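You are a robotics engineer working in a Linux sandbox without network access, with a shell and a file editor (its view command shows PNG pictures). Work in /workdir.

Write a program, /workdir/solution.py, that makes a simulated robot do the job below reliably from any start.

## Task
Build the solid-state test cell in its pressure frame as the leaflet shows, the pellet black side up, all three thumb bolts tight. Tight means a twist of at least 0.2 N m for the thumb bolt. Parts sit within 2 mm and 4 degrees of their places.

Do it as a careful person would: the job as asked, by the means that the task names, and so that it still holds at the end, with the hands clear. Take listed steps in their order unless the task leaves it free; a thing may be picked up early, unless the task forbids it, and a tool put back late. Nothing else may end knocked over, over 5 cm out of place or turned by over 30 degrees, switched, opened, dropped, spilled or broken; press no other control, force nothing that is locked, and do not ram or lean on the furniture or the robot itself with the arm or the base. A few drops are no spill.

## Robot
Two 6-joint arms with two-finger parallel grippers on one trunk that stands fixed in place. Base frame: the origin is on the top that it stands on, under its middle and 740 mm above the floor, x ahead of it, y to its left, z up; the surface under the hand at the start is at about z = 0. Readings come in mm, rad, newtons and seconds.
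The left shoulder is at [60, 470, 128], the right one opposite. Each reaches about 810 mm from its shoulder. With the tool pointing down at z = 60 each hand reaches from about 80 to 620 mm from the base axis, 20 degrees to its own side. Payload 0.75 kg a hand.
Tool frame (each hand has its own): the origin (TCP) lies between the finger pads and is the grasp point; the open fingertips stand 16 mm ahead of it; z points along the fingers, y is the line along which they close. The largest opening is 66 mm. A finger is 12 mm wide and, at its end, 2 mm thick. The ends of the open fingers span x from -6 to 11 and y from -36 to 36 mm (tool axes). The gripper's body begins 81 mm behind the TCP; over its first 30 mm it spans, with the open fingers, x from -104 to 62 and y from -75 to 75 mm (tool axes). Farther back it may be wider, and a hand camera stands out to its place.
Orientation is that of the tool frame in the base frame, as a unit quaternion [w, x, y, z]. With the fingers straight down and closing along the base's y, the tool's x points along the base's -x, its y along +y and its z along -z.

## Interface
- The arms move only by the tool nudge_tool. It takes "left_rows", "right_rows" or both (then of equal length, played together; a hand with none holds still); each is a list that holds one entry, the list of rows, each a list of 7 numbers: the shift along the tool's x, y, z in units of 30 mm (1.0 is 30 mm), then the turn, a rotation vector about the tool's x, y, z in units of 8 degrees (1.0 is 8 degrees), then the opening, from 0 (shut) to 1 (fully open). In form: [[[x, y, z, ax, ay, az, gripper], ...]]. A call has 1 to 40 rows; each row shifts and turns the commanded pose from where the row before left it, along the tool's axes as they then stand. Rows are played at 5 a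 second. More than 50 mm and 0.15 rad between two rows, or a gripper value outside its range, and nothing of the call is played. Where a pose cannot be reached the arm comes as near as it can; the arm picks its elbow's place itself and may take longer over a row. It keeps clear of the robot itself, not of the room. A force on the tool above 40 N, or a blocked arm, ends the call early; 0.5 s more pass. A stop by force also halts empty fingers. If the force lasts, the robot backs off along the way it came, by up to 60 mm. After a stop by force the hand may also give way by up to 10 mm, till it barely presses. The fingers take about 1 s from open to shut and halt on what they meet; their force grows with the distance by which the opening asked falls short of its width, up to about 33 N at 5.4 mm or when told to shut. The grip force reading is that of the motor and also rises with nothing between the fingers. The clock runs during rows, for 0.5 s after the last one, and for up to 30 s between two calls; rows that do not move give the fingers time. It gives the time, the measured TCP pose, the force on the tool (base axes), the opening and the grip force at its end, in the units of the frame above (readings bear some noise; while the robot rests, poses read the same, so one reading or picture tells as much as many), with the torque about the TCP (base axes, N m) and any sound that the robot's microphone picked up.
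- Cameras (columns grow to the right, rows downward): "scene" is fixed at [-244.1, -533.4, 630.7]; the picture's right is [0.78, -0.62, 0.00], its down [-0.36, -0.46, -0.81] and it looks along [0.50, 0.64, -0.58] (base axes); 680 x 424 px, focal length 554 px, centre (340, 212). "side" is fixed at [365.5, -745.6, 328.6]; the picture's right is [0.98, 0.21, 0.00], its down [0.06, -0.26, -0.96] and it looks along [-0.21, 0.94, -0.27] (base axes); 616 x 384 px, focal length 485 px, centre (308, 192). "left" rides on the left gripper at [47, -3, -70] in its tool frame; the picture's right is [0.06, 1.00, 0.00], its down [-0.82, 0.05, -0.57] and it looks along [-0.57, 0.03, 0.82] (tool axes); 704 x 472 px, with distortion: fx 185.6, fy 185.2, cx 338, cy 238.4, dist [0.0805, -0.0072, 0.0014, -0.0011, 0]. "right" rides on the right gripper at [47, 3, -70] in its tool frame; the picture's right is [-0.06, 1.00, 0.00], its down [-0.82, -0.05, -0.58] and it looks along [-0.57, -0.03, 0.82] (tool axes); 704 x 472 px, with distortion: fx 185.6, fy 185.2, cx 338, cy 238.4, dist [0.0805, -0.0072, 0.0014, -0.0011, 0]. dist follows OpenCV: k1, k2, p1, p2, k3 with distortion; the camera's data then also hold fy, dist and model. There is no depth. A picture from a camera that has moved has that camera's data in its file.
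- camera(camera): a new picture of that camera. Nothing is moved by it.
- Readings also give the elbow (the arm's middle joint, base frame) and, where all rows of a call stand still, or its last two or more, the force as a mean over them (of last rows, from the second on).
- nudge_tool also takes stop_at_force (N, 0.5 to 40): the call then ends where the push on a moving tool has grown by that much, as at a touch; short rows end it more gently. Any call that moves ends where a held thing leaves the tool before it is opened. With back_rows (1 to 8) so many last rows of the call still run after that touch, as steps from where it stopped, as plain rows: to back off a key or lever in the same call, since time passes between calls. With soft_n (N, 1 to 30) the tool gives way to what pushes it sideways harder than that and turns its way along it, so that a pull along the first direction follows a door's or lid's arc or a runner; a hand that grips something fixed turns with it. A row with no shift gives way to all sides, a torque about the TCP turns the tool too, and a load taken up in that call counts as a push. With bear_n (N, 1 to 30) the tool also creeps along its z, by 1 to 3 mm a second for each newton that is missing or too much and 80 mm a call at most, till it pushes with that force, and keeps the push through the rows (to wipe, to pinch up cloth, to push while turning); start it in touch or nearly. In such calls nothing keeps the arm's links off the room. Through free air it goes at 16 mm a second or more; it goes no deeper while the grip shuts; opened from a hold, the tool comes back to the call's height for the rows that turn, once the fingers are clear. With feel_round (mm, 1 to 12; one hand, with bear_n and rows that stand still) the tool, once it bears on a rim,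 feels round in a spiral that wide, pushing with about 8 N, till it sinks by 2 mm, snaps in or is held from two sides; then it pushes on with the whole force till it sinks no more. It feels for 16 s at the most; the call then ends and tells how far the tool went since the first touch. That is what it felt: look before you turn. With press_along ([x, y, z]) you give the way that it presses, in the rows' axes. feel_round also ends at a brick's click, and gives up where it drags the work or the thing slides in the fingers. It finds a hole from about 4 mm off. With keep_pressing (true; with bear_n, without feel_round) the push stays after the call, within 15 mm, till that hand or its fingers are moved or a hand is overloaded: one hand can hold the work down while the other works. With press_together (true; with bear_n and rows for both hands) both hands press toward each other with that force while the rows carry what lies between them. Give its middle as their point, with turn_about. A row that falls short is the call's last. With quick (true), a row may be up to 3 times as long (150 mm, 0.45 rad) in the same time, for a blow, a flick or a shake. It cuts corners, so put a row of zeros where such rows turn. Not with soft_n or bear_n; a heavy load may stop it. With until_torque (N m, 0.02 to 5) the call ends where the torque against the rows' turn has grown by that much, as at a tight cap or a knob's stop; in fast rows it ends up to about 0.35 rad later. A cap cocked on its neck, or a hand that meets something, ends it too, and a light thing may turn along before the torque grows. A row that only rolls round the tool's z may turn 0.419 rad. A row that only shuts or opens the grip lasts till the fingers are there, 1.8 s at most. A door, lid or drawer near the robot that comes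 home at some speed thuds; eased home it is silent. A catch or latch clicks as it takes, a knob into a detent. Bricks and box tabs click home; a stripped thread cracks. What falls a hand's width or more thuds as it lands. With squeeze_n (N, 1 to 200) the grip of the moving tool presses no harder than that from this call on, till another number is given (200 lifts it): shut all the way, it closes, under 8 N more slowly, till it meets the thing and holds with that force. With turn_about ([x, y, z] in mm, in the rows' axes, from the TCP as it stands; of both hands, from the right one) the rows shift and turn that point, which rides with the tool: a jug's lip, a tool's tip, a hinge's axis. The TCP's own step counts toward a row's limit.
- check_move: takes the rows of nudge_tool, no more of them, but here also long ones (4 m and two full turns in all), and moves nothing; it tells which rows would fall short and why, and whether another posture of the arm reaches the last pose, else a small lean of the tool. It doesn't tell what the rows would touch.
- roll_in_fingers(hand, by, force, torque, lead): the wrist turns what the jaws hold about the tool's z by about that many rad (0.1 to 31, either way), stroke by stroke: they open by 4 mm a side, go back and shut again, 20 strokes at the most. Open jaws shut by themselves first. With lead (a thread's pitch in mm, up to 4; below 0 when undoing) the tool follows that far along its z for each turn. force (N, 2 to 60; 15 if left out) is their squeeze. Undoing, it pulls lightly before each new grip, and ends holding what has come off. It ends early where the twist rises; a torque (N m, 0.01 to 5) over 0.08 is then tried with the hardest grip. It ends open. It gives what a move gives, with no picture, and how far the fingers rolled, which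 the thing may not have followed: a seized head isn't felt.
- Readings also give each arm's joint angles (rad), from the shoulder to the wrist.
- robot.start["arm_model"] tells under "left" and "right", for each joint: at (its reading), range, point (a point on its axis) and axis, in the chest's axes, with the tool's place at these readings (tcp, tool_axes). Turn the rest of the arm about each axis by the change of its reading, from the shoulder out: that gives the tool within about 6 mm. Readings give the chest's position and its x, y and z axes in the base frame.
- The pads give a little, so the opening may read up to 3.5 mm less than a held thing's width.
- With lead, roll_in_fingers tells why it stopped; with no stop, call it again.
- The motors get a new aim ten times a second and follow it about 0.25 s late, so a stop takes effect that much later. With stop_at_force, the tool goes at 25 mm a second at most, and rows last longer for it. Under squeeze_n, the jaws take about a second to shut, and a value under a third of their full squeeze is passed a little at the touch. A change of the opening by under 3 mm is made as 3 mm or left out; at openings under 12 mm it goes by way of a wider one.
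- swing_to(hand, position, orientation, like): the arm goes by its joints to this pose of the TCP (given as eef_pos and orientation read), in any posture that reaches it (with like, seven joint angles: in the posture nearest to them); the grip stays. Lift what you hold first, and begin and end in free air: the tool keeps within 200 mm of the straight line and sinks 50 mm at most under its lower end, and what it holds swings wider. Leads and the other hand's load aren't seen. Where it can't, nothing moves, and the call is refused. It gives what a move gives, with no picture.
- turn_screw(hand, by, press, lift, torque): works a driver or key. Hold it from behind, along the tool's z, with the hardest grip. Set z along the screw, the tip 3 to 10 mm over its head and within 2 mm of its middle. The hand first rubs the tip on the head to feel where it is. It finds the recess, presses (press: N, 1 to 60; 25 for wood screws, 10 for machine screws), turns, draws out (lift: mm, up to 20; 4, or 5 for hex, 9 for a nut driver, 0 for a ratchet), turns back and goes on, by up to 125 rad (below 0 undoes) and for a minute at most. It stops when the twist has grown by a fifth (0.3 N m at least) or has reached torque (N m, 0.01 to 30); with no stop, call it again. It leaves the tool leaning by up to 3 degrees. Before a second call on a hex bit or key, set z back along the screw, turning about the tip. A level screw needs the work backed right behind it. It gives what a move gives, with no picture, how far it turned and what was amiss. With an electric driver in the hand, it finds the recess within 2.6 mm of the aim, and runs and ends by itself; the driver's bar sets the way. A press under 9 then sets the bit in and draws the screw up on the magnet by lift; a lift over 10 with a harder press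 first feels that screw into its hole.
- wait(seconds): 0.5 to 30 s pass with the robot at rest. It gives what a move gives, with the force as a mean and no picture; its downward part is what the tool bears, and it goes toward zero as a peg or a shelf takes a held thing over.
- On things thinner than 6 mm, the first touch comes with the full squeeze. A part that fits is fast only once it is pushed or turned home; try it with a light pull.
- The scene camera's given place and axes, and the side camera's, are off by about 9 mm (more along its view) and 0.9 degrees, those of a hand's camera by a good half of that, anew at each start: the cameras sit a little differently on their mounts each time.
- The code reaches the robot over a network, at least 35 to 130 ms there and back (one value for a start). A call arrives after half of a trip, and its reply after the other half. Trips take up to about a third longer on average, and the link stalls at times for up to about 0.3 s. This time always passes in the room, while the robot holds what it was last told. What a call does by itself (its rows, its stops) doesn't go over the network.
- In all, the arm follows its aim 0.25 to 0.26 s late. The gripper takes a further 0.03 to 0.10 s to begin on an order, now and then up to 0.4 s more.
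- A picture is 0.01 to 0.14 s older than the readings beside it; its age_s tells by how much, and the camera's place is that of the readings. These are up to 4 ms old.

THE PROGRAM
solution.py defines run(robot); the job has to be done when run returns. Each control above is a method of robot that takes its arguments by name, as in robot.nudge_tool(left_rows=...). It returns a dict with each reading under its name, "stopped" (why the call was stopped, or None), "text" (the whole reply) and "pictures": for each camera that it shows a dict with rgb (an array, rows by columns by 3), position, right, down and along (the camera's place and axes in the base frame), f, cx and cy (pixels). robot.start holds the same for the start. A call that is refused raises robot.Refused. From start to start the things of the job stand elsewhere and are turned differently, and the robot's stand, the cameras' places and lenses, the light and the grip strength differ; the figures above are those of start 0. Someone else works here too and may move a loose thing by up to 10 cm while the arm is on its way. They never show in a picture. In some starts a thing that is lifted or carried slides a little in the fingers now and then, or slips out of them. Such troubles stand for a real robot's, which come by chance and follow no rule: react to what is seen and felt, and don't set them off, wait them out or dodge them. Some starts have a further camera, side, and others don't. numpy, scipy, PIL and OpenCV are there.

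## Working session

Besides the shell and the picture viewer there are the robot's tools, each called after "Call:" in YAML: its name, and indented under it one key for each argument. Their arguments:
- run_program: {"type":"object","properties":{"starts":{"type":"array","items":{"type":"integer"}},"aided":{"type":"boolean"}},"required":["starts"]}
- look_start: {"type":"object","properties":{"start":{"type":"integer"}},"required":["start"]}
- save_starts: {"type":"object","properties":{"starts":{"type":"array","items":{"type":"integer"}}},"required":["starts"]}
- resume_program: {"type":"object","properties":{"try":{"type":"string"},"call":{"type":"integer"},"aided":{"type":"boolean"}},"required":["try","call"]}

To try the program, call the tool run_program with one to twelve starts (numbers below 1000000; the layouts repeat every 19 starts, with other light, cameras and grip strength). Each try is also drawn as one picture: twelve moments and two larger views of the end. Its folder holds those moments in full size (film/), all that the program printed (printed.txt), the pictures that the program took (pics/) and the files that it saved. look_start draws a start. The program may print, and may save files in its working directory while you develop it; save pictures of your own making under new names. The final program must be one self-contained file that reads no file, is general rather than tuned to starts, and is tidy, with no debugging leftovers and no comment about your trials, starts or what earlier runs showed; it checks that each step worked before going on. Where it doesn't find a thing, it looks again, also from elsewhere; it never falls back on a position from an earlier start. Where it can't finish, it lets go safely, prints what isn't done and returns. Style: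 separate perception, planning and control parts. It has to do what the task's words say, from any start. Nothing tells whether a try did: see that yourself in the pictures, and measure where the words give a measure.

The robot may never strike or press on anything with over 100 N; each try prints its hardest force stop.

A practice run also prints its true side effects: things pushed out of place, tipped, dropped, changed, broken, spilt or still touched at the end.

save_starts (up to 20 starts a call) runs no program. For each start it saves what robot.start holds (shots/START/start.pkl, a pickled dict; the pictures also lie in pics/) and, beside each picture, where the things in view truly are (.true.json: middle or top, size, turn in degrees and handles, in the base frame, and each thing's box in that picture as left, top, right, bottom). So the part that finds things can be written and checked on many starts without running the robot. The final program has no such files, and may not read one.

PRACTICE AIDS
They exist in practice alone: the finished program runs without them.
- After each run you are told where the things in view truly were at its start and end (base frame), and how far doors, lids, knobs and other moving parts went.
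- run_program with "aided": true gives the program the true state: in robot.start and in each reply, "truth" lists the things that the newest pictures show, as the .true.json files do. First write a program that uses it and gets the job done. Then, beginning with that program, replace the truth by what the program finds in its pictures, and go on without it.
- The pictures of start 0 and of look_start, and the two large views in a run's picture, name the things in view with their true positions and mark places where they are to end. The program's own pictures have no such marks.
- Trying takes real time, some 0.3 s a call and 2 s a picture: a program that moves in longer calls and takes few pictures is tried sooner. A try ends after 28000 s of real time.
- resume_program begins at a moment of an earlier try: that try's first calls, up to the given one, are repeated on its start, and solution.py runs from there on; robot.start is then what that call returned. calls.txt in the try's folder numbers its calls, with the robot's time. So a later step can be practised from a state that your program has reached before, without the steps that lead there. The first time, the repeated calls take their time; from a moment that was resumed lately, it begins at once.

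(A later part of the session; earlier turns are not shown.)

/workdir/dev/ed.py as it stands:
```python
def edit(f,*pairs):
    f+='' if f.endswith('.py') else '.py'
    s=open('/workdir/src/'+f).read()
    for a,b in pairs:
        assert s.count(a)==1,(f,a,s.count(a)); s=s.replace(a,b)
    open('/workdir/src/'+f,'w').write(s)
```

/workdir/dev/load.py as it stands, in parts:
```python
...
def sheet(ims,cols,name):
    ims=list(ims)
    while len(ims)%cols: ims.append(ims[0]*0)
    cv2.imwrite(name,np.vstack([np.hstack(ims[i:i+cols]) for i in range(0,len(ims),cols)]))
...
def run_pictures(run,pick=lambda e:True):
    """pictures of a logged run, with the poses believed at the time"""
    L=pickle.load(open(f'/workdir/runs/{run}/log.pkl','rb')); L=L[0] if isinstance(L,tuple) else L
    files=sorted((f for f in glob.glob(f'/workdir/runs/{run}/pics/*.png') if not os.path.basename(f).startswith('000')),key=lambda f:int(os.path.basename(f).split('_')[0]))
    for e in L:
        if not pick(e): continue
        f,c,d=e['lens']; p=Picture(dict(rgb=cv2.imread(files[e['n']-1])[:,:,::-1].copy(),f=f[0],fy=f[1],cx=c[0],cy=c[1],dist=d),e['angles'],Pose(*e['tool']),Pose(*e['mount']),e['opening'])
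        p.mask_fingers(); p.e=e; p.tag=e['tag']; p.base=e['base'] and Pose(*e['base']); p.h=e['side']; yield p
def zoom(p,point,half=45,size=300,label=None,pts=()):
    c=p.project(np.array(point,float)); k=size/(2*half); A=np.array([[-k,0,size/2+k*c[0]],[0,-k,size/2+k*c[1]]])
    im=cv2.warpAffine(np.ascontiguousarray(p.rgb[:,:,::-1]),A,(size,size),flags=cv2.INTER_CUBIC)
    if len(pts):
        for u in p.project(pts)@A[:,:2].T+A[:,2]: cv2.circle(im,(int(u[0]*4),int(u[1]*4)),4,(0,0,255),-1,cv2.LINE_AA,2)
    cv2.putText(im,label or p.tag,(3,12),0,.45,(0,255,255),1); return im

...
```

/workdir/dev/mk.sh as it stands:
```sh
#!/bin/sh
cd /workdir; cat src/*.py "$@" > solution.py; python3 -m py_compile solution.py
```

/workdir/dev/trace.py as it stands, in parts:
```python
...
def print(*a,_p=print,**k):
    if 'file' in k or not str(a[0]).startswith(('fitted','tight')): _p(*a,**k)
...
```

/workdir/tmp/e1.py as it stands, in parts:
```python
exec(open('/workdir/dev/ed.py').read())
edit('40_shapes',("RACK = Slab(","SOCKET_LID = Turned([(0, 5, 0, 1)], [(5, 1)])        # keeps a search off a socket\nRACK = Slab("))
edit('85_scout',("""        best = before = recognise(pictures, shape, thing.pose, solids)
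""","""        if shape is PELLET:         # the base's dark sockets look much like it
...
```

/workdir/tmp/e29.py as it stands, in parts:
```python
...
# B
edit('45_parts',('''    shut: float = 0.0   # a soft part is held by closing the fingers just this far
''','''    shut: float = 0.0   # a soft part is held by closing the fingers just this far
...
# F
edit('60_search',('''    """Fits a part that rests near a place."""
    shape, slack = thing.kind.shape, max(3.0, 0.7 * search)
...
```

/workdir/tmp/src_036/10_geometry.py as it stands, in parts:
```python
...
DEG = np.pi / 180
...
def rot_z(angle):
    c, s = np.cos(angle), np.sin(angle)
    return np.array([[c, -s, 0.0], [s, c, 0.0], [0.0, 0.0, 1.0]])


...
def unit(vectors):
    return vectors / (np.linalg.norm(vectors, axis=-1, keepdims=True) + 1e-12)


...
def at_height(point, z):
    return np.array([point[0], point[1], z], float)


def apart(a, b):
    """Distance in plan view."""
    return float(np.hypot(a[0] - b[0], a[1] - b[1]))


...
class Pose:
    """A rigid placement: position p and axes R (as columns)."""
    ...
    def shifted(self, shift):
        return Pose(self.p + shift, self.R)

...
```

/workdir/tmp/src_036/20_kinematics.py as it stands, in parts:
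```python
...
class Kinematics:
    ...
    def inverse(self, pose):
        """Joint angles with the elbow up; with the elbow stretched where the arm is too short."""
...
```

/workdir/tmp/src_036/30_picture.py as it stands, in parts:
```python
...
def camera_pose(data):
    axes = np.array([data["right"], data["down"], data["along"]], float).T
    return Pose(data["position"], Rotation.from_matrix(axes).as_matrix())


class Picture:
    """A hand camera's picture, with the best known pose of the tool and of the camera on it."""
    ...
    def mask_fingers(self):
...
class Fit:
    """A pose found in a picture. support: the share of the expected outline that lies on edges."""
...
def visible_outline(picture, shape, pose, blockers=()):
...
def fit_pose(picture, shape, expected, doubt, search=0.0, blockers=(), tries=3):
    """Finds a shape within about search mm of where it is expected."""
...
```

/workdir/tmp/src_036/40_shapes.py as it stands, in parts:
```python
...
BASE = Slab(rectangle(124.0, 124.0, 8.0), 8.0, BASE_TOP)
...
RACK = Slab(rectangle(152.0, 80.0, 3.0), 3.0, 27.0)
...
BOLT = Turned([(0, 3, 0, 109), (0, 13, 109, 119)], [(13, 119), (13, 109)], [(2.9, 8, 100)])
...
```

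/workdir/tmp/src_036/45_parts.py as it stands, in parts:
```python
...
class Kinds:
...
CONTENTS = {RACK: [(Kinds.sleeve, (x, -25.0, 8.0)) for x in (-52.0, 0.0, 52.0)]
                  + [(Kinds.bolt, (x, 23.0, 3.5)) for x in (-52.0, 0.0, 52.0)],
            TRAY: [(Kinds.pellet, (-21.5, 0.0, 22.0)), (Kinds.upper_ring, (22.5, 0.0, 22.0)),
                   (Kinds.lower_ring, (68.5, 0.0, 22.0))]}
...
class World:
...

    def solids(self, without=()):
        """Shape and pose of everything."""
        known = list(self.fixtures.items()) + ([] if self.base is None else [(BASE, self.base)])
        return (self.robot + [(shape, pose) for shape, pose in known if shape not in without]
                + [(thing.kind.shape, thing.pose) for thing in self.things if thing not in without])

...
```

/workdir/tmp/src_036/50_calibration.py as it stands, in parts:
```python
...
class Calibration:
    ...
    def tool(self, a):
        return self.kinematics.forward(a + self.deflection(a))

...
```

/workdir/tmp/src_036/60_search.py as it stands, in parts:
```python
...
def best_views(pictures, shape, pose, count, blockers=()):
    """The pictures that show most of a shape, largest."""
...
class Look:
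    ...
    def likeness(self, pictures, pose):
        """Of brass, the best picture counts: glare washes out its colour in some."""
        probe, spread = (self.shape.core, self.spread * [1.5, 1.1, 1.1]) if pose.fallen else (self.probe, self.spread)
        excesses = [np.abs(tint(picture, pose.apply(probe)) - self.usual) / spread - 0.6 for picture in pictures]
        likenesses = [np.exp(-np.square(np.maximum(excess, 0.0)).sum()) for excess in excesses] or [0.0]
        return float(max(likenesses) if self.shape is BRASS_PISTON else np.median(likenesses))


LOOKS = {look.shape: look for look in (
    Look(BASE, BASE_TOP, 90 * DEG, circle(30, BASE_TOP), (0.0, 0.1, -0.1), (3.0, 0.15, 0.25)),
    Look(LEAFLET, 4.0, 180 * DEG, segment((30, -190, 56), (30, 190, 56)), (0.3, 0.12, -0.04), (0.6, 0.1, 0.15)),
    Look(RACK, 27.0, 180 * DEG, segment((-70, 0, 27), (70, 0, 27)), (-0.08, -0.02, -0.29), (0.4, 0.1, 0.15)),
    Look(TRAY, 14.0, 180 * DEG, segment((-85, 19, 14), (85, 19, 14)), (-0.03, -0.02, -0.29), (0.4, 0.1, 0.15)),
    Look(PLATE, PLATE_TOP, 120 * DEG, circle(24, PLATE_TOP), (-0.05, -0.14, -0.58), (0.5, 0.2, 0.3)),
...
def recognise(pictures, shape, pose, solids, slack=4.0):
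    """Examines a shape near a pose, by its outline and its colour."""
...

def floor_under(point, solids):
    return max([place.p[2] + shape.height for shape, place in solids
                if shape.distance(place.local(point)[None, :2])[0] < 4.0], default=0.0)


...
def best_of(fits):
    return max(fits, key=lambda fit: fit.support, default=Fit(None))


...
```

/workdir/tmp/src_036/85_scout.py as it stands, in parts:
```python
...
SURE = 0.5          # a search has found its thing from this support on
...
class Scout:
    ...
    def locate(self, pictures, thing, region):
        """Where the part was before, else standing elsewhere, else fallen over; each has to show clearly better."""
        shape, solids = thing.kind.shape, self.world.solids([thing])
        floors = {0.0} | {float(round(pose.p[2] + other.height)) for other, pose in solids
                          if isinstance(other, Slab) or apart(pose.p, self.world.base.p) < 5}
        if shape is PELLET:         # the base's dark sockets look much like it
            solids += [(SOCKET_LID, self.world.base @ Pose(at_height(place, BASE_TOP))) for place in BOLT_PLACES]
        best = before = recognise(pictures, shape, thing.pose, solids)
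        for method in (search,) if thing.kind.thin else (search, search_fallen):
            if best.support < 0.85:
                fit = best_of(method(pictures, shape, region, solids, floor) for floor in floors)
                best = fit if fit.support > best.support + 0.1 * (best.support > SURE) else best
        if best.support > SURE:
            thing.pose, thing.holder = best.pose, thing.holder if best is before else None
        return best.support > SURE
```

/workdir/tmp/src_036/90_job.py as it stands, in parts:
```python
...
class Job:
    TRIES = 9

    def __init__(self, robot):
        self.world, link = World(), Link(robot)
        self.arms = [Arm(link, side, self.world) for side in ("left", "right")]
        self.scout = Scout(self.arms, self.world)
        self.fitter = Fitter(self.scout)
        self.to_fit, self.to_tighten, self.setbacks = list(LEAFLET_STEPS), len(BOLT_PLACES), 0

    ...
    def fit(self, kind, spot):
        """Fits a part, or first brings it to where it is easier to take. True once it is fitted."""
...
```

```bash
cd /workdir; python3 - <<'EOF'
import cv2,numpy as np
d='/workdir/runs/036_start209/pics/'
ims=[cv2.imread(d+n+'_left.png')[::-1,::-1] for n in ('868','879','882','885','888','948')]
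cv2.imwrite('tmp/z.png',np.vstack([np.hstack(ims[i:i+2]) for i in (0,2,4)]))
EOF
sed -n 1,65p src/30_picture.py
```

```text
# =====================================================================
# Perception: pictures and the fitting of outlines
# =====================================================================

EDGE_COLOURS = np.array([[0.333, 0.333, 0.333], [-1.6, 1.6, 0.0], [0.6, 0.6, -1.2]], np.float32)

# Corners of the finger on the +y side, from its pad's plane, in tool axes.
FINGER_HULL = np.array([[-1.8, 0.0, 16.0], [7.3, 0.0, 16.0], [8.0, 1.3, 16.0], [-22.0, 5.5, -42.0], [22.0, 5.5, -42.0],
                        [-22.0, 30.0, -42.0], [22.0, 30.0, -42.0], [-22.0, 7.0, -66.0], [22.0, 7.0, -66.0],
                        [-22.0, 30.0, -66.0], [22.0, 30.0, -66.0]])


def camera_pose(data):
    axes = np.array([data["right"], data["down"], data["along"]], float).T
    return Pose(data["position"], Rotation.from_matrix(axes).as_matrix())


class Picture:
    """A hand camera's picture, with the best known pose of the tool and of the camera on it."""

    def __init__(self, data, angles, tool, mount, opening):
        self.rgb = data["rgb"]
        self.size = np.array(self.rgb.shape[1::-1])
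        self.focal = np.array([data["f"], data["fy"]], float)
        self.centre = np.array([data["cx"], data["cy"]], float)
        self.distortion = np.array(data["dist"], float)
        self.angles, self.tool, self.mount, self.opening = angles, tool, mount, opening
        self.masked = np.zeros(self.rgb.shape[:2], np.uint8)

    @property
    @lru_cache(maxsize=5)
    def colours(self):
        """Lightness and two colour differences, smoothed against the grain."""
        colours = cv2.transform(self.rgb.astype(np.float32), EDGE_COLOURS)
        return cv2.merge([cv2.GaussianBlur(plane, (0, 0), blur) for plane, blur in zip(cv2.split(colours), (0.5, 0.9, 0.9))])

    @property
    def camera(self):
        return self.tool @ self.mount

    def pixels(self, local):
        """Pixels of points given in the camera's axes; far outside for points out of view."""
        flat = local[..., :2] / np.maximum(local[..., 2:], 1e-3)
        x, y = flat[..., :1], flat[..., 1:]
        r2 = np.minimum(x * x + y * y, 6.0)
        k1, k2, p1, p2, _ = self.distortion
        skew = np.concatenate([2 * p1 * x * y + p2 * (r2 + 2 * x * x), p1 * (r2 + 2 * y * y) + 2 * p2 * x * y], -1)
        bent = flat * (1 + k1 * r2 + k2 * r2 * r2) + np.where(r2 < 6.0, skew, 0.0)
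        return np.clip(bent * self.focal + self.centre, -5000, 5000)

    def project(self, points):
        return self.pixels(self.camera.local(points))

    def mask_fingers(self):
        self.masked[:] = 0
        for side in (1, -1):
            corners = (FINGER_HULL + [0, self.opening / 2, 0]) * [1, side, 1]
            share = np.linspace(0, 1, 7)[:, None, None, None]
            local = self.mount.local((corners[:, None] * share + corners[None] * (1 - share)).reshape(-1, 3))
            outline = self.pixels(local[local[:, 2] > 5]).astype(np.int32)
            cv2.fillConvexPoly(self.masked, cv2.convexHull(outline), 1)
        self.masked = cv2.dilate(self.masked, np.ones((5, 5), np.uint8))
```

View /workdir/tmp/z.png

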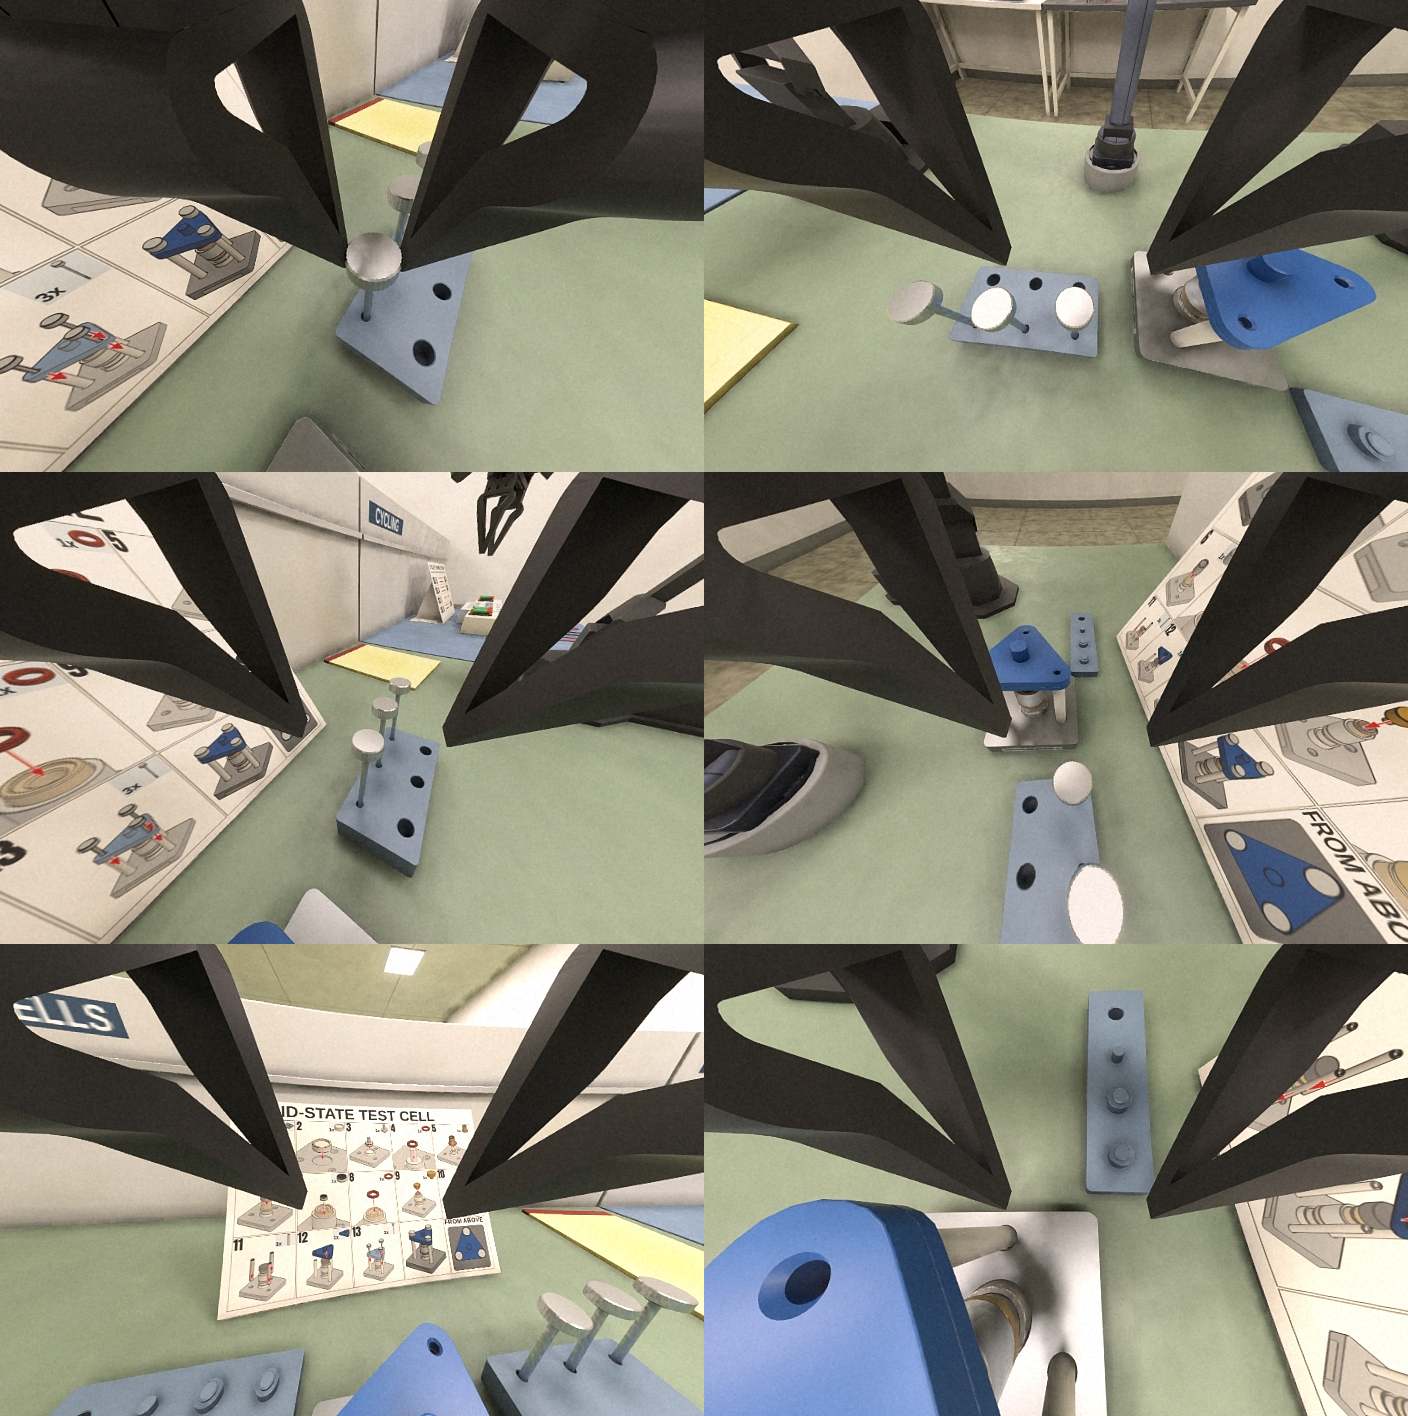

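```bash
cd /workdir; cat > dev/off.py <<'EOF'
# pictures of a clean run, posed by a fit on known fixtures
exec(open('/workdir/dev/load.py').read()); import json,time
def truth_of(s):
    T={}
    for f in glob.glob(f'/workdir/shots/{s%19}/pics/*.true.json'):
        d=json.load(open(f)); d=d if isinstance(d,list) else d.get('things',d)
        for t in d: T[(t['name'],tuple(np.round(t.get('centre',t.get('middle',(0,0,0))))))]=t
    return list(T.values())
def clean_picture(run,name,anchors):
    d=json.load(open(f'/workdir/runs/{run}/pics/{name}.json')); d['rgb']=cv2.imread(f'/workdir/runs/{run}/pics/{name}.png')[:,:,::-1].copy()
    st=pickle.load(open('/workdir/shots/0/start.pkl','rb')); h=name.split('_')[1]
    mount=Pose(st[h+'_eef_pos'],Rotation.from_quat(np.roll(st[h+'_orientation'],-1)).as_matrix()).inverse()@camera_pose(st['pictures'][h])
    p=Picture(d,None,camera_pose(d)@mount.inverse(),mount,66.0); p.mask_fingers(); p.tag=name
    for shape,pose in anchors:
        f=fit_pose(p,shape,pose,[12]*3+[.05]*3,25.0)
        f=fit_pose(p,shape,f.pose,[3]*3+[.02]*3,4.0)
        if f.support>.65 and f.points>50:
            p.tool=pose@f.pose.inverse()@p.tool; p.fit=(round(f.support,2),f.points); break
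    else: p.fit=None
    return p
EOF
cat > tmp/t209.py <<'EOF'
exec(open('/workdir/dev/off.py').read())
T=truth_of(209)
for t in T:
    if 'holder' in t['name'] or 'base' in t['name']: print(t['name'],t['centre'],t['yaw'])
t=[t for t in T if 'holder' in t['name']][0]; rack=Pose(at_height(t['centre'],0),rot_z(t['yaw']*DEG)); base=Pose([244,105,0],rot_z(1*DEG))
holes=[rack@Pose(p) for k,p in CONTENTS[RACK] if k is Kinds.bolt]; print([h.p for h in holes])
P=[clean_picture('036_start209',n+'_left',[(RACK,rack),(BASE,base)]) for n in('879','882','885','888','891')]; print([p.fit for p in P])
solids=[(RACK,rack),(BASE,base)]
for h in holes:
    others=[(BOLT,o) for o in holes if o is not h]
    for d in((0,0),(-4,0),(-4,-4),(4,0)):
        pose=h.shifted([*d,0]); f=recognise(P[:3],BOLT,pose,solids+others); v=best_views(P[:3],BOLT,pose,3,solids+others)
        print(h.p,d,round(f.support,2),f.pose.p-h.p,round(LOOKS[BOLT].likeness(v,f.pose),2),[round(fit_pose(p,BOLT,pose,[4,4,1,.003,.003,.001],4.0,solids+others).support,2) for p in v])
sheet([zoom(p,holes[0].p+[0,0,80],90,400,pts=np.vstack([visible_outline(p,BOLT,h,solids)[0] for h in holes])) for p in P[:3]],3,'/workdir/tmp/z.png')
EOF
python3 tmp/t209.py; sed -n 100,178p src/30_picture.py
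```

```text
pressure frame base [244.0, 105.0, 11.0] 1.0
        return offsets[rows, best], np.clip((strength[rows, best] - 0.03) / 0.08, 0, 1)

    def best_shifts(self, pixels, normals, reach, count=1):
        """The pixel shifts at which an outline lies best on the picture's edges."""
        low = np.maximum(pixels.min(axis=0).astype(int) - reach - 6, 0)
        high = np.minimum(pixels.max(axis=0).astype(int) + reach + 7, self.size)
        window = np.s_[low[1]:high[1], low[0]:high[0]]
        soft = cv2.GaussianBlur(self.colours[window], (0, 0), 0.9)
        scale = (self.masked[window] == 0)[:, :, None] / (4 * soft[:, :, :1] + 320)
        gx, gy = cv2.Sobel(soft, -1, 1, 0) * scale, cv2.Sobel(soft, -1, 0, 1) * scale
        xx, xy, yy = (np.pad((a * b).sum(axis=2), reach + 1) for a, b in ((gx, gx), (gx, gy), (gy, gy)))
        score = np.zeros((2 * reach + 1, 2 * reach + 1), np.float32)
        for (u, v), (nx, ny) in zip(np.round(pixels).astype(int) - low + 1, normals):
            near = np.s_[v:v + 2 * reach + 1, u:u + 2 * reach + 1]
            across = np.abs(nx * nx * xx[near] + 2 * nx * ny * xy[near] + ny * ny * yy[near])
            along = np.abs(xx[near] + yy[near] - across)
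            score += np.clip(np.sqrt(across) - np.sqrt(along), -0.02, 0.07)
        rows, columns = np.nonzero(score == cv2.dilate(score, np.ones((5, 5), np.uint8)))
        order = np.argsort(-score[rows, columns])[:count]
        return np.c_[columns[order], rows[order]] - reach


class Fit:
    """A pose found in a picture. support: the share of the expected outline that lies on edges."""

    def __init__(self, pose, support=0.0, points=0, information=None):
        self.pose, self.support, self.points, self.information = pose, support, points, information


def visible_outline(picture, shape, pose, blockers=()):
    eye = picture.camera.p
    points, tangents = shape.outline(pose.local(eye))
    points, tangents = pose.apply(points), tangents @ pose.R.T
    seen = picture.shows(picture.project(points))
    for other, place in blockers:
        seen &= ~other.hides(place.local(points), place.local(eye), -1.0)
    return points[seen], tangents[seen]


def refine_pose(picture, shape, start, expected, doubt, blockers, reaches):
    """Draws an outline onto the nearby edges. doubt: covariance of the pose about the expected one."""
    pose, prior = start, np.linalg.inv(doubt)
    for reach in reaches:
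        points, tangents = visible_outline(picture, shape, pose, blockers)
        if len(points) < 8:
            return Fit(pose)
        pixels, normals = picture.normals(points, tangents)
        offsets, worth = picture.nearest_edges(pixels, normals, reach)
        edges, own = pixels + normals * offsets[:, None], pose.local(points)
        slopes = np.stack([((picture.project(points + 0.1 * axis) - pixels) * normals).sum(axis=1) / 0.1
                           for axis in np.eye(3)], axis=1)
        jacobian = np.c_[slopes, np.cross(points - pose.p, slopes)]
        for round_ in range(4):
            errors = ((picture.project(pose.apply(own)) - edges) * normals).sum(axis=1)
            weights = worth / (1 + (errors / max(0.8, 0.6 * reach * 0.7 ** round_)) ** 2) ** 2 / 0.6 ** 2
            information = jacobian.T @ (jacobian * weights[:, None])
            pull = jacobian.T @ (weights * errors) + prior @ expected.change_to(pose)
            pose = pose.varied(-np.linalg.solve(information + prior, pull))
    agreed = float((worth * np.exp(-(errors / 0.9) ** 4)).sum())
    return Fit(pose, agreed / len(points), len(points), information)


def fit_pose(picture, shape, expected, doubt, search=0.0, blockers=(), tries=3):
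    """Finds a shape within about search mm of where it is expected."""
    doubt = np.diag(np.square(doubt)) if np.ndim(doubt) == 1 else doubt
    points, tangents = visible_outline(picture, shape, expected, blockers)
    if len(points) < 8:
        return Fit(expected)
    if not search:
        return refine_pose(picture, shape, expected, expected, doubt, blockers, (3, 2, 2))
    pixels, normals = picture.normals(points, tangents)
    middle = points.mean(axis=0)
    slopes = np.array([picture.project(middle + axis) - picture.project(middle) for axis in np.eye(3)]).T
    spread = doubt[:3, :3] @ slopes.T @ np.linalg.inv(slopes @ doubt[:3, :3] @ slopes.T + 1e-3 * np.eye(2))
    reach = int(np.clip(search * np.abs(slopes).max(), 3, 60))
    shifts = list(picture.best_shifts(pixels, normals, reach, tries)) + [np.zeros(2)] * (tries > 2)
    fits = [refine_pose(picture, shape, expected.shifted(spread @ shift), expected, doubt, blockers,
                        (6, 4, 3, 2, 2) if shape.radius > 40 else (3, 2, 2)) for shift in shifts]
    return max(fits, key=lambda fit: fit.support * min(1.0, fit.points / (0.7 * len(points))))Traceback (most recent call last):
  File "/workdir/tmp/t209.py", line 5, in <module>
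    t=[t for t in T if 'holder' in t['name']][0]; rack=Pose(at_height(t['centre'],0),rot_z(t['yaw']*DEG)); base=Pose([244,105,0],rot_z(1*DEG))
      ~~~~~~~~~~~~~~~~~~~~~~~~~~~~~~~~~~~~~~~^^^
IndexError: list index out of range
```

View /workdir/tmp/z.png

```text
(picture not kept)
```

```bash
cd /workdir; python3 - <<'EOF'
s=open('tmp/t209.py').read().split('\n')
s[1:5]=["rack=Pose([255,-77,0],rot_z(-87*DEG))@Pose([0,25,0]); base=Pose([244,105,0],rot_z(1*DEG))"]
open('tmp/t209.py','w').write('\n'.join(s))
EOF
python3 tmp/t209.py
```

```text
[array([300.21, -22.56,   3.5 ]), array([302.93, -74.49,   3.5 ]), array([ 305.66, -126.42,    3.5 ])]
[(0.97, 152), (0.83, 147), (0.69, 100), (0.81, 80), (0.68, 114)]
[300.21 -22.56   3.5 ] (0, 0) 0.74 [-3.98 -0.38  0.  ] 1.0 [0.64, 0.33, 0.85]
[300.21 -22.56   3.5 ] (-4, 0) 0.72 [-4.1  -0.34  0.  ] 1.0 [0.6, 0.35, 0.85]
[300.21 -22.56   3.5 ] (-4, -4) 0.74 [-4.23 -0.53  0.  ] 1.0 [0.87, 0.61, 0.31]
[300.21 -22.56   3.5 ] (4, 0) 0.27 [-1.08  1.78  0.  ] 1.0 [0.24, 0.3, 0.15]
[302.93 -74.49   3.5 ] (0, 0) 0.81 [ 1.37 -1.35  0.  ] 1.0 [0.83, 0.58, 0.8]
[302.93 -74.49   3.5 ] (-4, 0) 0.82 [ 1.16 -1.21  0.  ] 1.0 [0.84, 0.5, 0.79]
[302.93 -74.49   3.5 ] (-4, -4) 0.51 [ 0.06 -2.82  0.  ] 1.0 [0.55, 0.4, 0.55]
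[302.93 -74.49   3.5 ] (4, 0) 0.81 [ 1.4  -1.43  0.  ] 1.0 [0.83, 0.58, 0.81]
[ 305.66 -126.42    3.5 ] (0, 0) 0.87 [ 1.55 -1.06  0.  ] 1.0 [0.79, 0.95]
[ 305.66 -126.42    3.5 ] (-4, 0) 0.85 [ 1.51 -0.96  0.  ] 1.0 [0.77, 0.95]
[ 305.66 -126.42    3.5 ] (-4, -4) 0.84 [ 1.64 -1.21  0.  ] 1.0 [0.72, 0.95]
[ 305.66 -126.42    3.5 ] (4, 0) 0.86 [ 1.59 -1.14  0.  ] 1.0 [0.78, 0.95]
```

View /workdir/tmp/z.png

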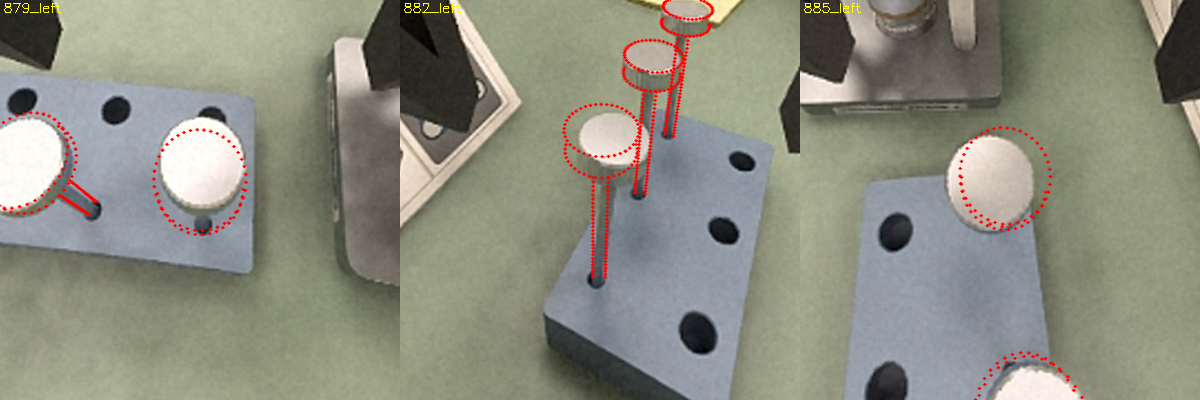

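```bash
cd /workdir; cat > dev/cl.py <<'EOF'
# cl.py RUN t0 t1 [x0 y0 half]: the pictures of a clean run in a span of time
import glob,os,cv2,numpy as np,json,sys
d=f'/workdir/runs/{sys.argv[1]}/'; t0,t1=map(float,sys.argv[2:4])
files=sorted((f for f in glob.glob(d+'pics/*.png') if not os.path.basename(f).startswith('000')),key=lambda f:int(os.path.basename(f).split('_')[0]))
cams=[l.split() for l in open(d+'calls.txt') if 'camera' in l]
sel=[(f,c,json.load(open(f[:-3]+'json'))['position']) for f,c in zip(files,cams) if t0<float(c[1])<t1]
zmax=float(sys.argv[4]) if len(sys.argv)>4 else 999; sel=[s for s in sel if s[2][2]<zmax]; ims=[]
for f,c,p in sel[:42]:
    im=cv2.imread(f)[::-1,::-1]; im=cv2.resize(np.ascontiguousarray(im[215:335,310:430]),(200,200),interpolation=cv2.INTER_CUBIC)
    cv2.putText(im,f'{os.path.basename(f)[:-4]} {c[1]}s',(2,11),0,.42,(0,255,255),1); cv2.putText(im,str([int(v) for v in p]),(2,195),0,.42,(0,255,255),1); ims.append(im)
while len(ims)%7: ims.append(ims[0]*0)
cv2.imwrite('/workdir/tmp/z.png',np.vstack([np.hstack(ims[i:i+7]) for i in range(0,len(ims),7)])); print(len(sel))
EOF
python3 dev/cl.py 036_start204 500 1100 205; awk '$2>1250' runs/036_start202/calls.txt | awk '{c[$4]++; if ($4=="camera") printf "%s ", $2} END{print ""}' | cut -c1-900
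```

```text
41
1265.9 1315.7 1365.6 1416.0 1454.1 1489.4 1516.0 1538.6 1542.5 1546.5 1597.3 1644.8 1691.0 1737.2 1788.6 1842.0 1896.0 1935.1 1958.8 1967.1 1971.2 2027.4 2081.9 2146.4 2214.7 2229.7 2293.1 2297.1 2304.9 2328.8 
```

View /workdir/tmp/z.png

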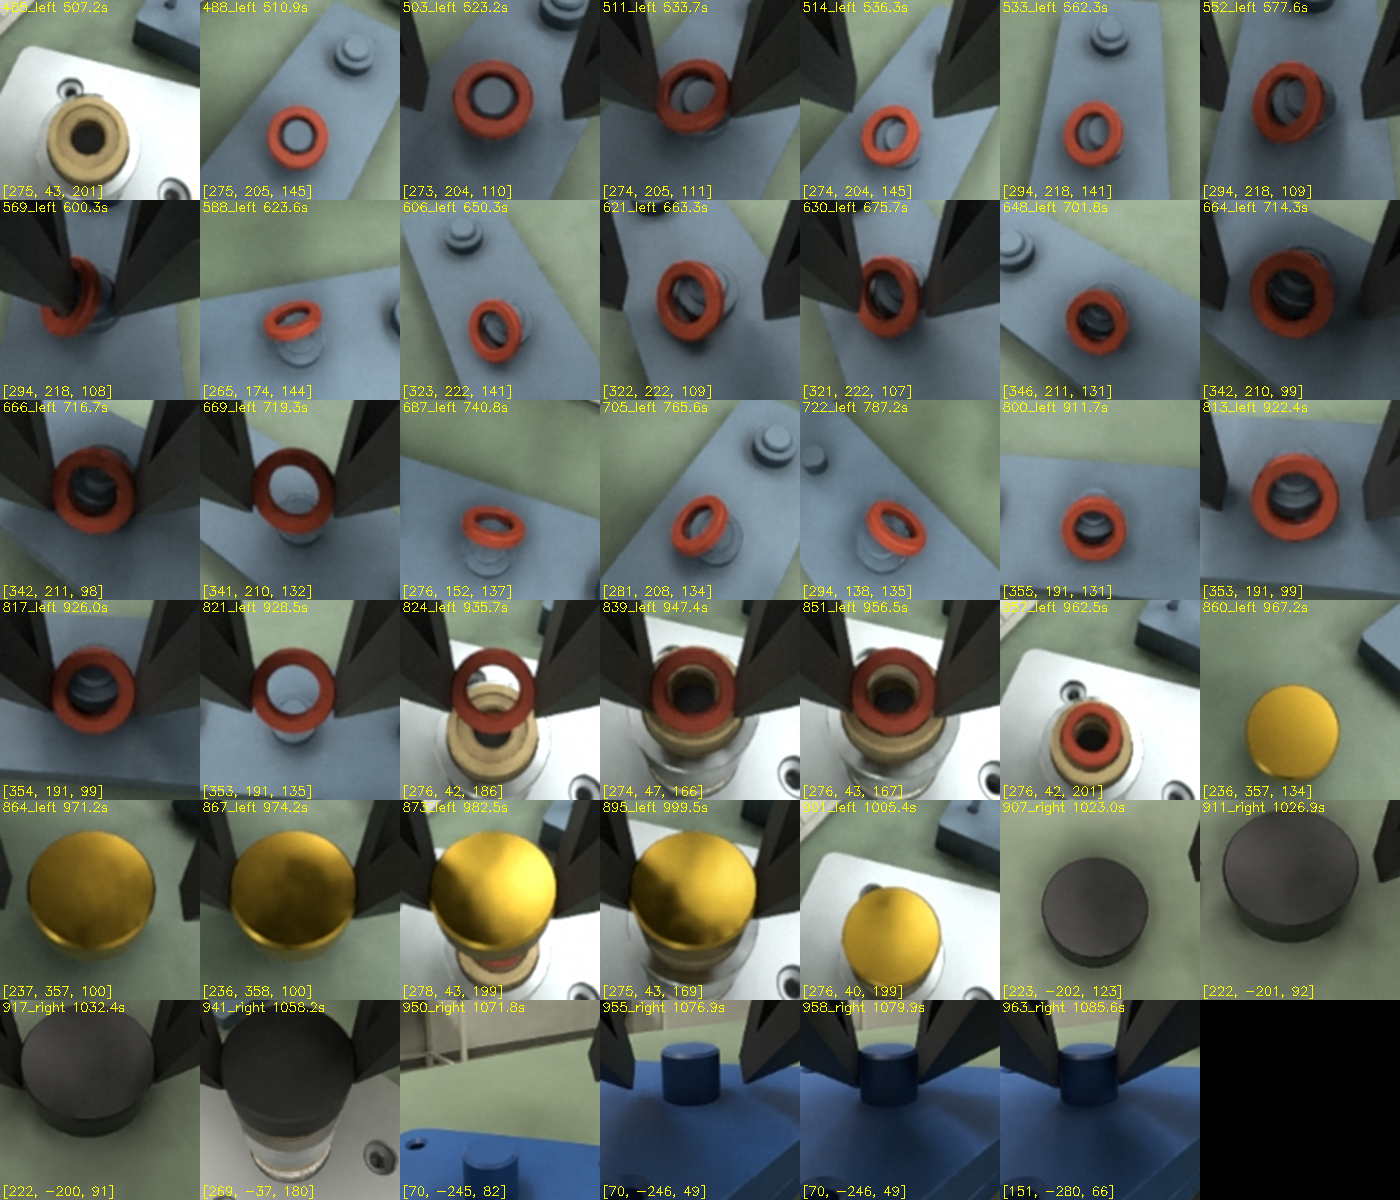

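```bash
cd /workdir; cat > tmp/e2.py <<'EOF'
exec(open('/workdir/dev/ed.py').read())
edit('60_search',("""def floor_under(point, solids):
""",'''def recognise_in_hole(pictures, shape, place, solids):
    """Examines a rod in a hole of the rack, in which it may lean to any side."""
    blockers = [(other, pose) for other, pose in solids if apart(pose.p, place.p) < other.radius + 100]
    fits = [fit_pose(picture, shape, place, [5.0, 5.0, 3.0, 0.02, 0.02, 0.001], 10.0, blockers)
            for picture in best_views(pictures, shape, place, 4, blockers)]
    supports = sorted(fit.support * (fit.points >= 40) for fit in fits)
    return Fit(place, sum(supports[-2:]) / 2)


def floor_under(point, solids):
'''))
edit('45_parts',("""    def solids(self, without=()):
""",'''    def free_holes(self, thing):
        """The rack's places for a part like this one that no other part takes up."""
        places = [self.fixtures[RACK] @ Pose(place) for kind, place in CONTENTS[RACK] if kind is thing.kind]
        return [place for place in places if all(other is thing or apart(other.pose.p, place.p) > 15.0 for other in self.things)]

    def solids(self, without=()):
'''))
edit('85_scout',('''        """Where the part was before, else standing elsewhere, else fallen over; each has to show clearly better."""
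''','''        """Where the part was before, else back in the rack, else standing elsewhere, else fallen over."""
'''),("""        best = before = recognise(pictures, shape, thing.pose, solids)
""","""        best, holder = recognise(pictures, shape, thing.pose, solids), thing.holder
        racked = best_of(recognise_in_hole(pictures, shape, place, solids) for place in self.world.free_holes(thing))
        if racked.support > max(best.support, SURE) + 0.1:
            best, holder = racked, RACK
"""),("""                best = fit if fit.support > best.support + 0.1 * (best.support > SURE) else best
""","""                if fit.support > best.support + 0.1 * (best.support > SURE):
                    best, holder = fit, None
"""),("thing.pose, thing.holder = best.pose, thing.holder if best is before else None","thing.pose, thing.holder = best.pose, holder"))
edit('90_job',("TRIES = 9","TRIES = 14"))
EOF
python3 tmp/e2.py; cat > tmp/t_hole.py <<'EOF'
exec(open('/workdir/dev/off.py').read())
rack=Pose([255,-77,0],rot_z(-87*DEG))@Pose([0,25,0]); base=Pose([244,105,0],rot_z(1*DEG))
slots=[(k,rack@Pose(p)) for k,p in CONTENTS[RACK]]
for anchors in ([(RACK,rack),(BASE,base)],):
  for names in (['879_left','882_left','885_left'],['888_left','891_left','894_left','918_right','921_right','924_right']):
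    P=[clean_picture('036_start209',n,anchors) for n in names]
    for err in (0,5):
        rng=np.random.default_rng(1)
        for p in P: p.tool=p.tool.shifted(err*unit(rng.normal(size=3)))
        print(len(names),err,[round(recognise_in_hole(P,k.shape,h,[(RACK,rack),(BASE,base)]+[(BOLT,o) for q,o in slots if o is not h and q is Kinds.bolt]).support,2) for k,h in slots],
              [round(recognise(P,k.shape,h,[(RACK,rack),(BASE,base)]+[(BOLT,o) for q,o in slots if o is not h and q is Kinds.bolt]).support,2) for k,h in slots[3:]])
for run in sorted(glob.glob('/workdir/runs/035_*')):
    run=os.path.basename(run); L,M=pickle.load(open(f'/workdir/runs/{run}/log.pkl','rb')); e=L[-1]; rack=Pose(*e['fixtures'][0])
    slots=[(k,rack@Pose(p)) for k,p in CONTENTS[RACK]]
    early=list(run_pictures(run,lambda e:6<e['n']<=22))
    t=[e['t'] for e in L if sum(f and n=='thumb bolt' for n,p,R,f in e['things'])==3]
    late=list(run_pictures(run,lambda e:t and e['t']>=t[0]))
    f=lambda P,full:[round(recognise_in_hole(P,k.shape,h,[(RACK,rack)]+[(q.shape,o) for q,o in slots if o is not h and full]).support,2) for k,h in slots]
    print(run,f(early,True),f(late,False),len(late),flush=True)
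EOF
timeout 400 python3 tmp/t_hole.py
```

```text
3 0 [0.28, 0.38, 0.0, 0.9, 0.85, 0.89] [0.74, 0.81, 0.87]
3 5 [0.26, 0.43, 0.0, 0.86, 0.83, 0.89] [0.57, 0.67, 0.73]
6 0 [0.34, 0.25, 0.28, 0.84, 0.85, 0.88] [0.38, 0.51, 0.57]
6 5 [0.32, 0.19, 0.35, 0.87, 0.87, 0.88] [0.46, 0.38, 0.41]
035_start100 [0.76, 0.77, 0.53, 0.64, 0.45, 0.33] [0.0, 0.0, 0.0, 0.11, 0.0, 0.0] 18
035_start102 [0.93, 0.93, 0.96, 0.8, 0.87, 0.87] [0.17, 0.06, 0.04, 0.35, 0.0, 0.0] 18
035_start108 [0.62, 0.3, 0.45, 0.67, 0.45, 0.33] [0.0, 0.0, 0.0, 0.0, 0.0, 0.0] 20
035_start109 [1.0, 0.99, 0.98, 0.89, 0.9, 0.93] [0.12, 0.13, 0.06, 0.07, 0.1, 0.08] 18
035_start113 [0.47, 0.45, 0.52, 0.34, 0.35, 0.18] [0.0, 0.0, 0.0, 0.0, 0.0, 0.0] 0
035_start117 [1.0, 1.0, 1.0, 0.89, 0.87, 0.8] [0.19, 0.15, 0.03, 0.18, 0.07, 0.07] 18
035_start118 [0.94, 0.79, 0.55, 0.7, 0.44, 0.47] [0.13, 0.0, 0.0, 0.0, 0.0, 0.0] 18
035_start122 [0.9, 0.73, 0.54, 0.55, 0.47, 0.65] [0.21, 0.27, 0.0, 0.0, 0.03, 0.14] 23
035_start123 [0.98, 0.97, 0.49, 0.77, 0.91, 0.85] [0.0, 0.0, 0.0, 0.0, 0.0, 0.0] 20
035_start130 [0.98, 0.99, 1.0, 0.87, 0.94, 0.93] [0.08, 0.0, 0.0, 0.0, 0.0, 0.0] 19
035_start144 [0.69, 0.79, 0.86, 0.81, 0.7, 0.51] [0.18, 0.2, 0.06, 0.12, 0.19, 0.24] 20
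035_start97 [0.81, 0.77, 0.63, 0.87, 0.81, 0.81] [0.0, 0.0, 0.0, 0.0, 0.0, 0.0] 18
```

```bash
cd /workdir; diff -r tmp/src_036 src; sh dev/mk.sh; python3 dev/lint.py | tail -3; ls runs | tail -3
```

```text
diff -r tmp/src_036/45_parts.py src/45_parts.py
115a116,120
>     def free_holes(self, thing):
>         """The rack's places for a part like this one that no other part takes up."""
>         places = [self.fixtures[RACK] @ Pose(place) for kind, place in CONTENTS[RACK] if kind is thing.kind]
>         return [place for place in places if all(other is thing or apart(other.pose.p, place.p) > 15.0 for other in self.things)]
> 
diff -r tmp/src_036/60_search.py src/60_search.py
182a183,191
> def recognise_in_hole(pictures, shape, place, solids):
>     """Examines a rod in a hole of the rack, in which it may lean to any side."""
>     blockers = [(other, pose) for other, pose in solids if apart(pose.p, place.p) < other.radius + 100]
>     fits = [fit_pose(picture, shape, place, [5.0, 5.0, 3.0, 0.02, 0.02, 0.001], 10.0, blockers)
>             for picture in best_views(pictures, shape, place, 4, blockers)]
>     supports = sorted(fit.support * (fit.points >= 40) for fit in fits)
>     return Fit(place, sum(supports[-2:]) / 2)
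> 
> 
diff -r tmp/src_036/85_scout.py src/85_scout.py
152c152
<         """Where the part was before, else standing elsewhere, else fallen over; each has to show clearly better."""
---
>         """Where the part was before, else back in the rack, else standing elsewhere, else fallen over."""
158c158,161
<         best = before = recognise(pictures, shape, thing.pose, solids)
---
>         best, holder = recognise(pictures, shape, thing.pose, solids), thing.holder
>         racked = best_of(recognise_in_hole(pictures, shape, place, solids) for place in self.world.free_holes(thing))
>         if racked.support > max(best.support, SURE) + 0.1:
>             best, holder = racked, RACK
162c165,166
<                 best = fit if fit.support > best.support + 0.1 * (best.support > SURE) else best
---
>                 if fit.support > best.support + 0.1 * (best.support > SURE):
>                     best, holder = fit, None
164c168
<             thing.pose, thing.holder = best.pose, thing.holder if best is before else None
---
>             thing.pose, thing.holder = best.pose, holder
diff -r tmp/src_036/90_job.py src/90_job.py
397c397
<     TRIES = 9
---
>     TRIES = 14
unused local fallen in fit
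unused globals ['run']
long lines 5 lines 2732
036_start209
036_start210
036_start211
```

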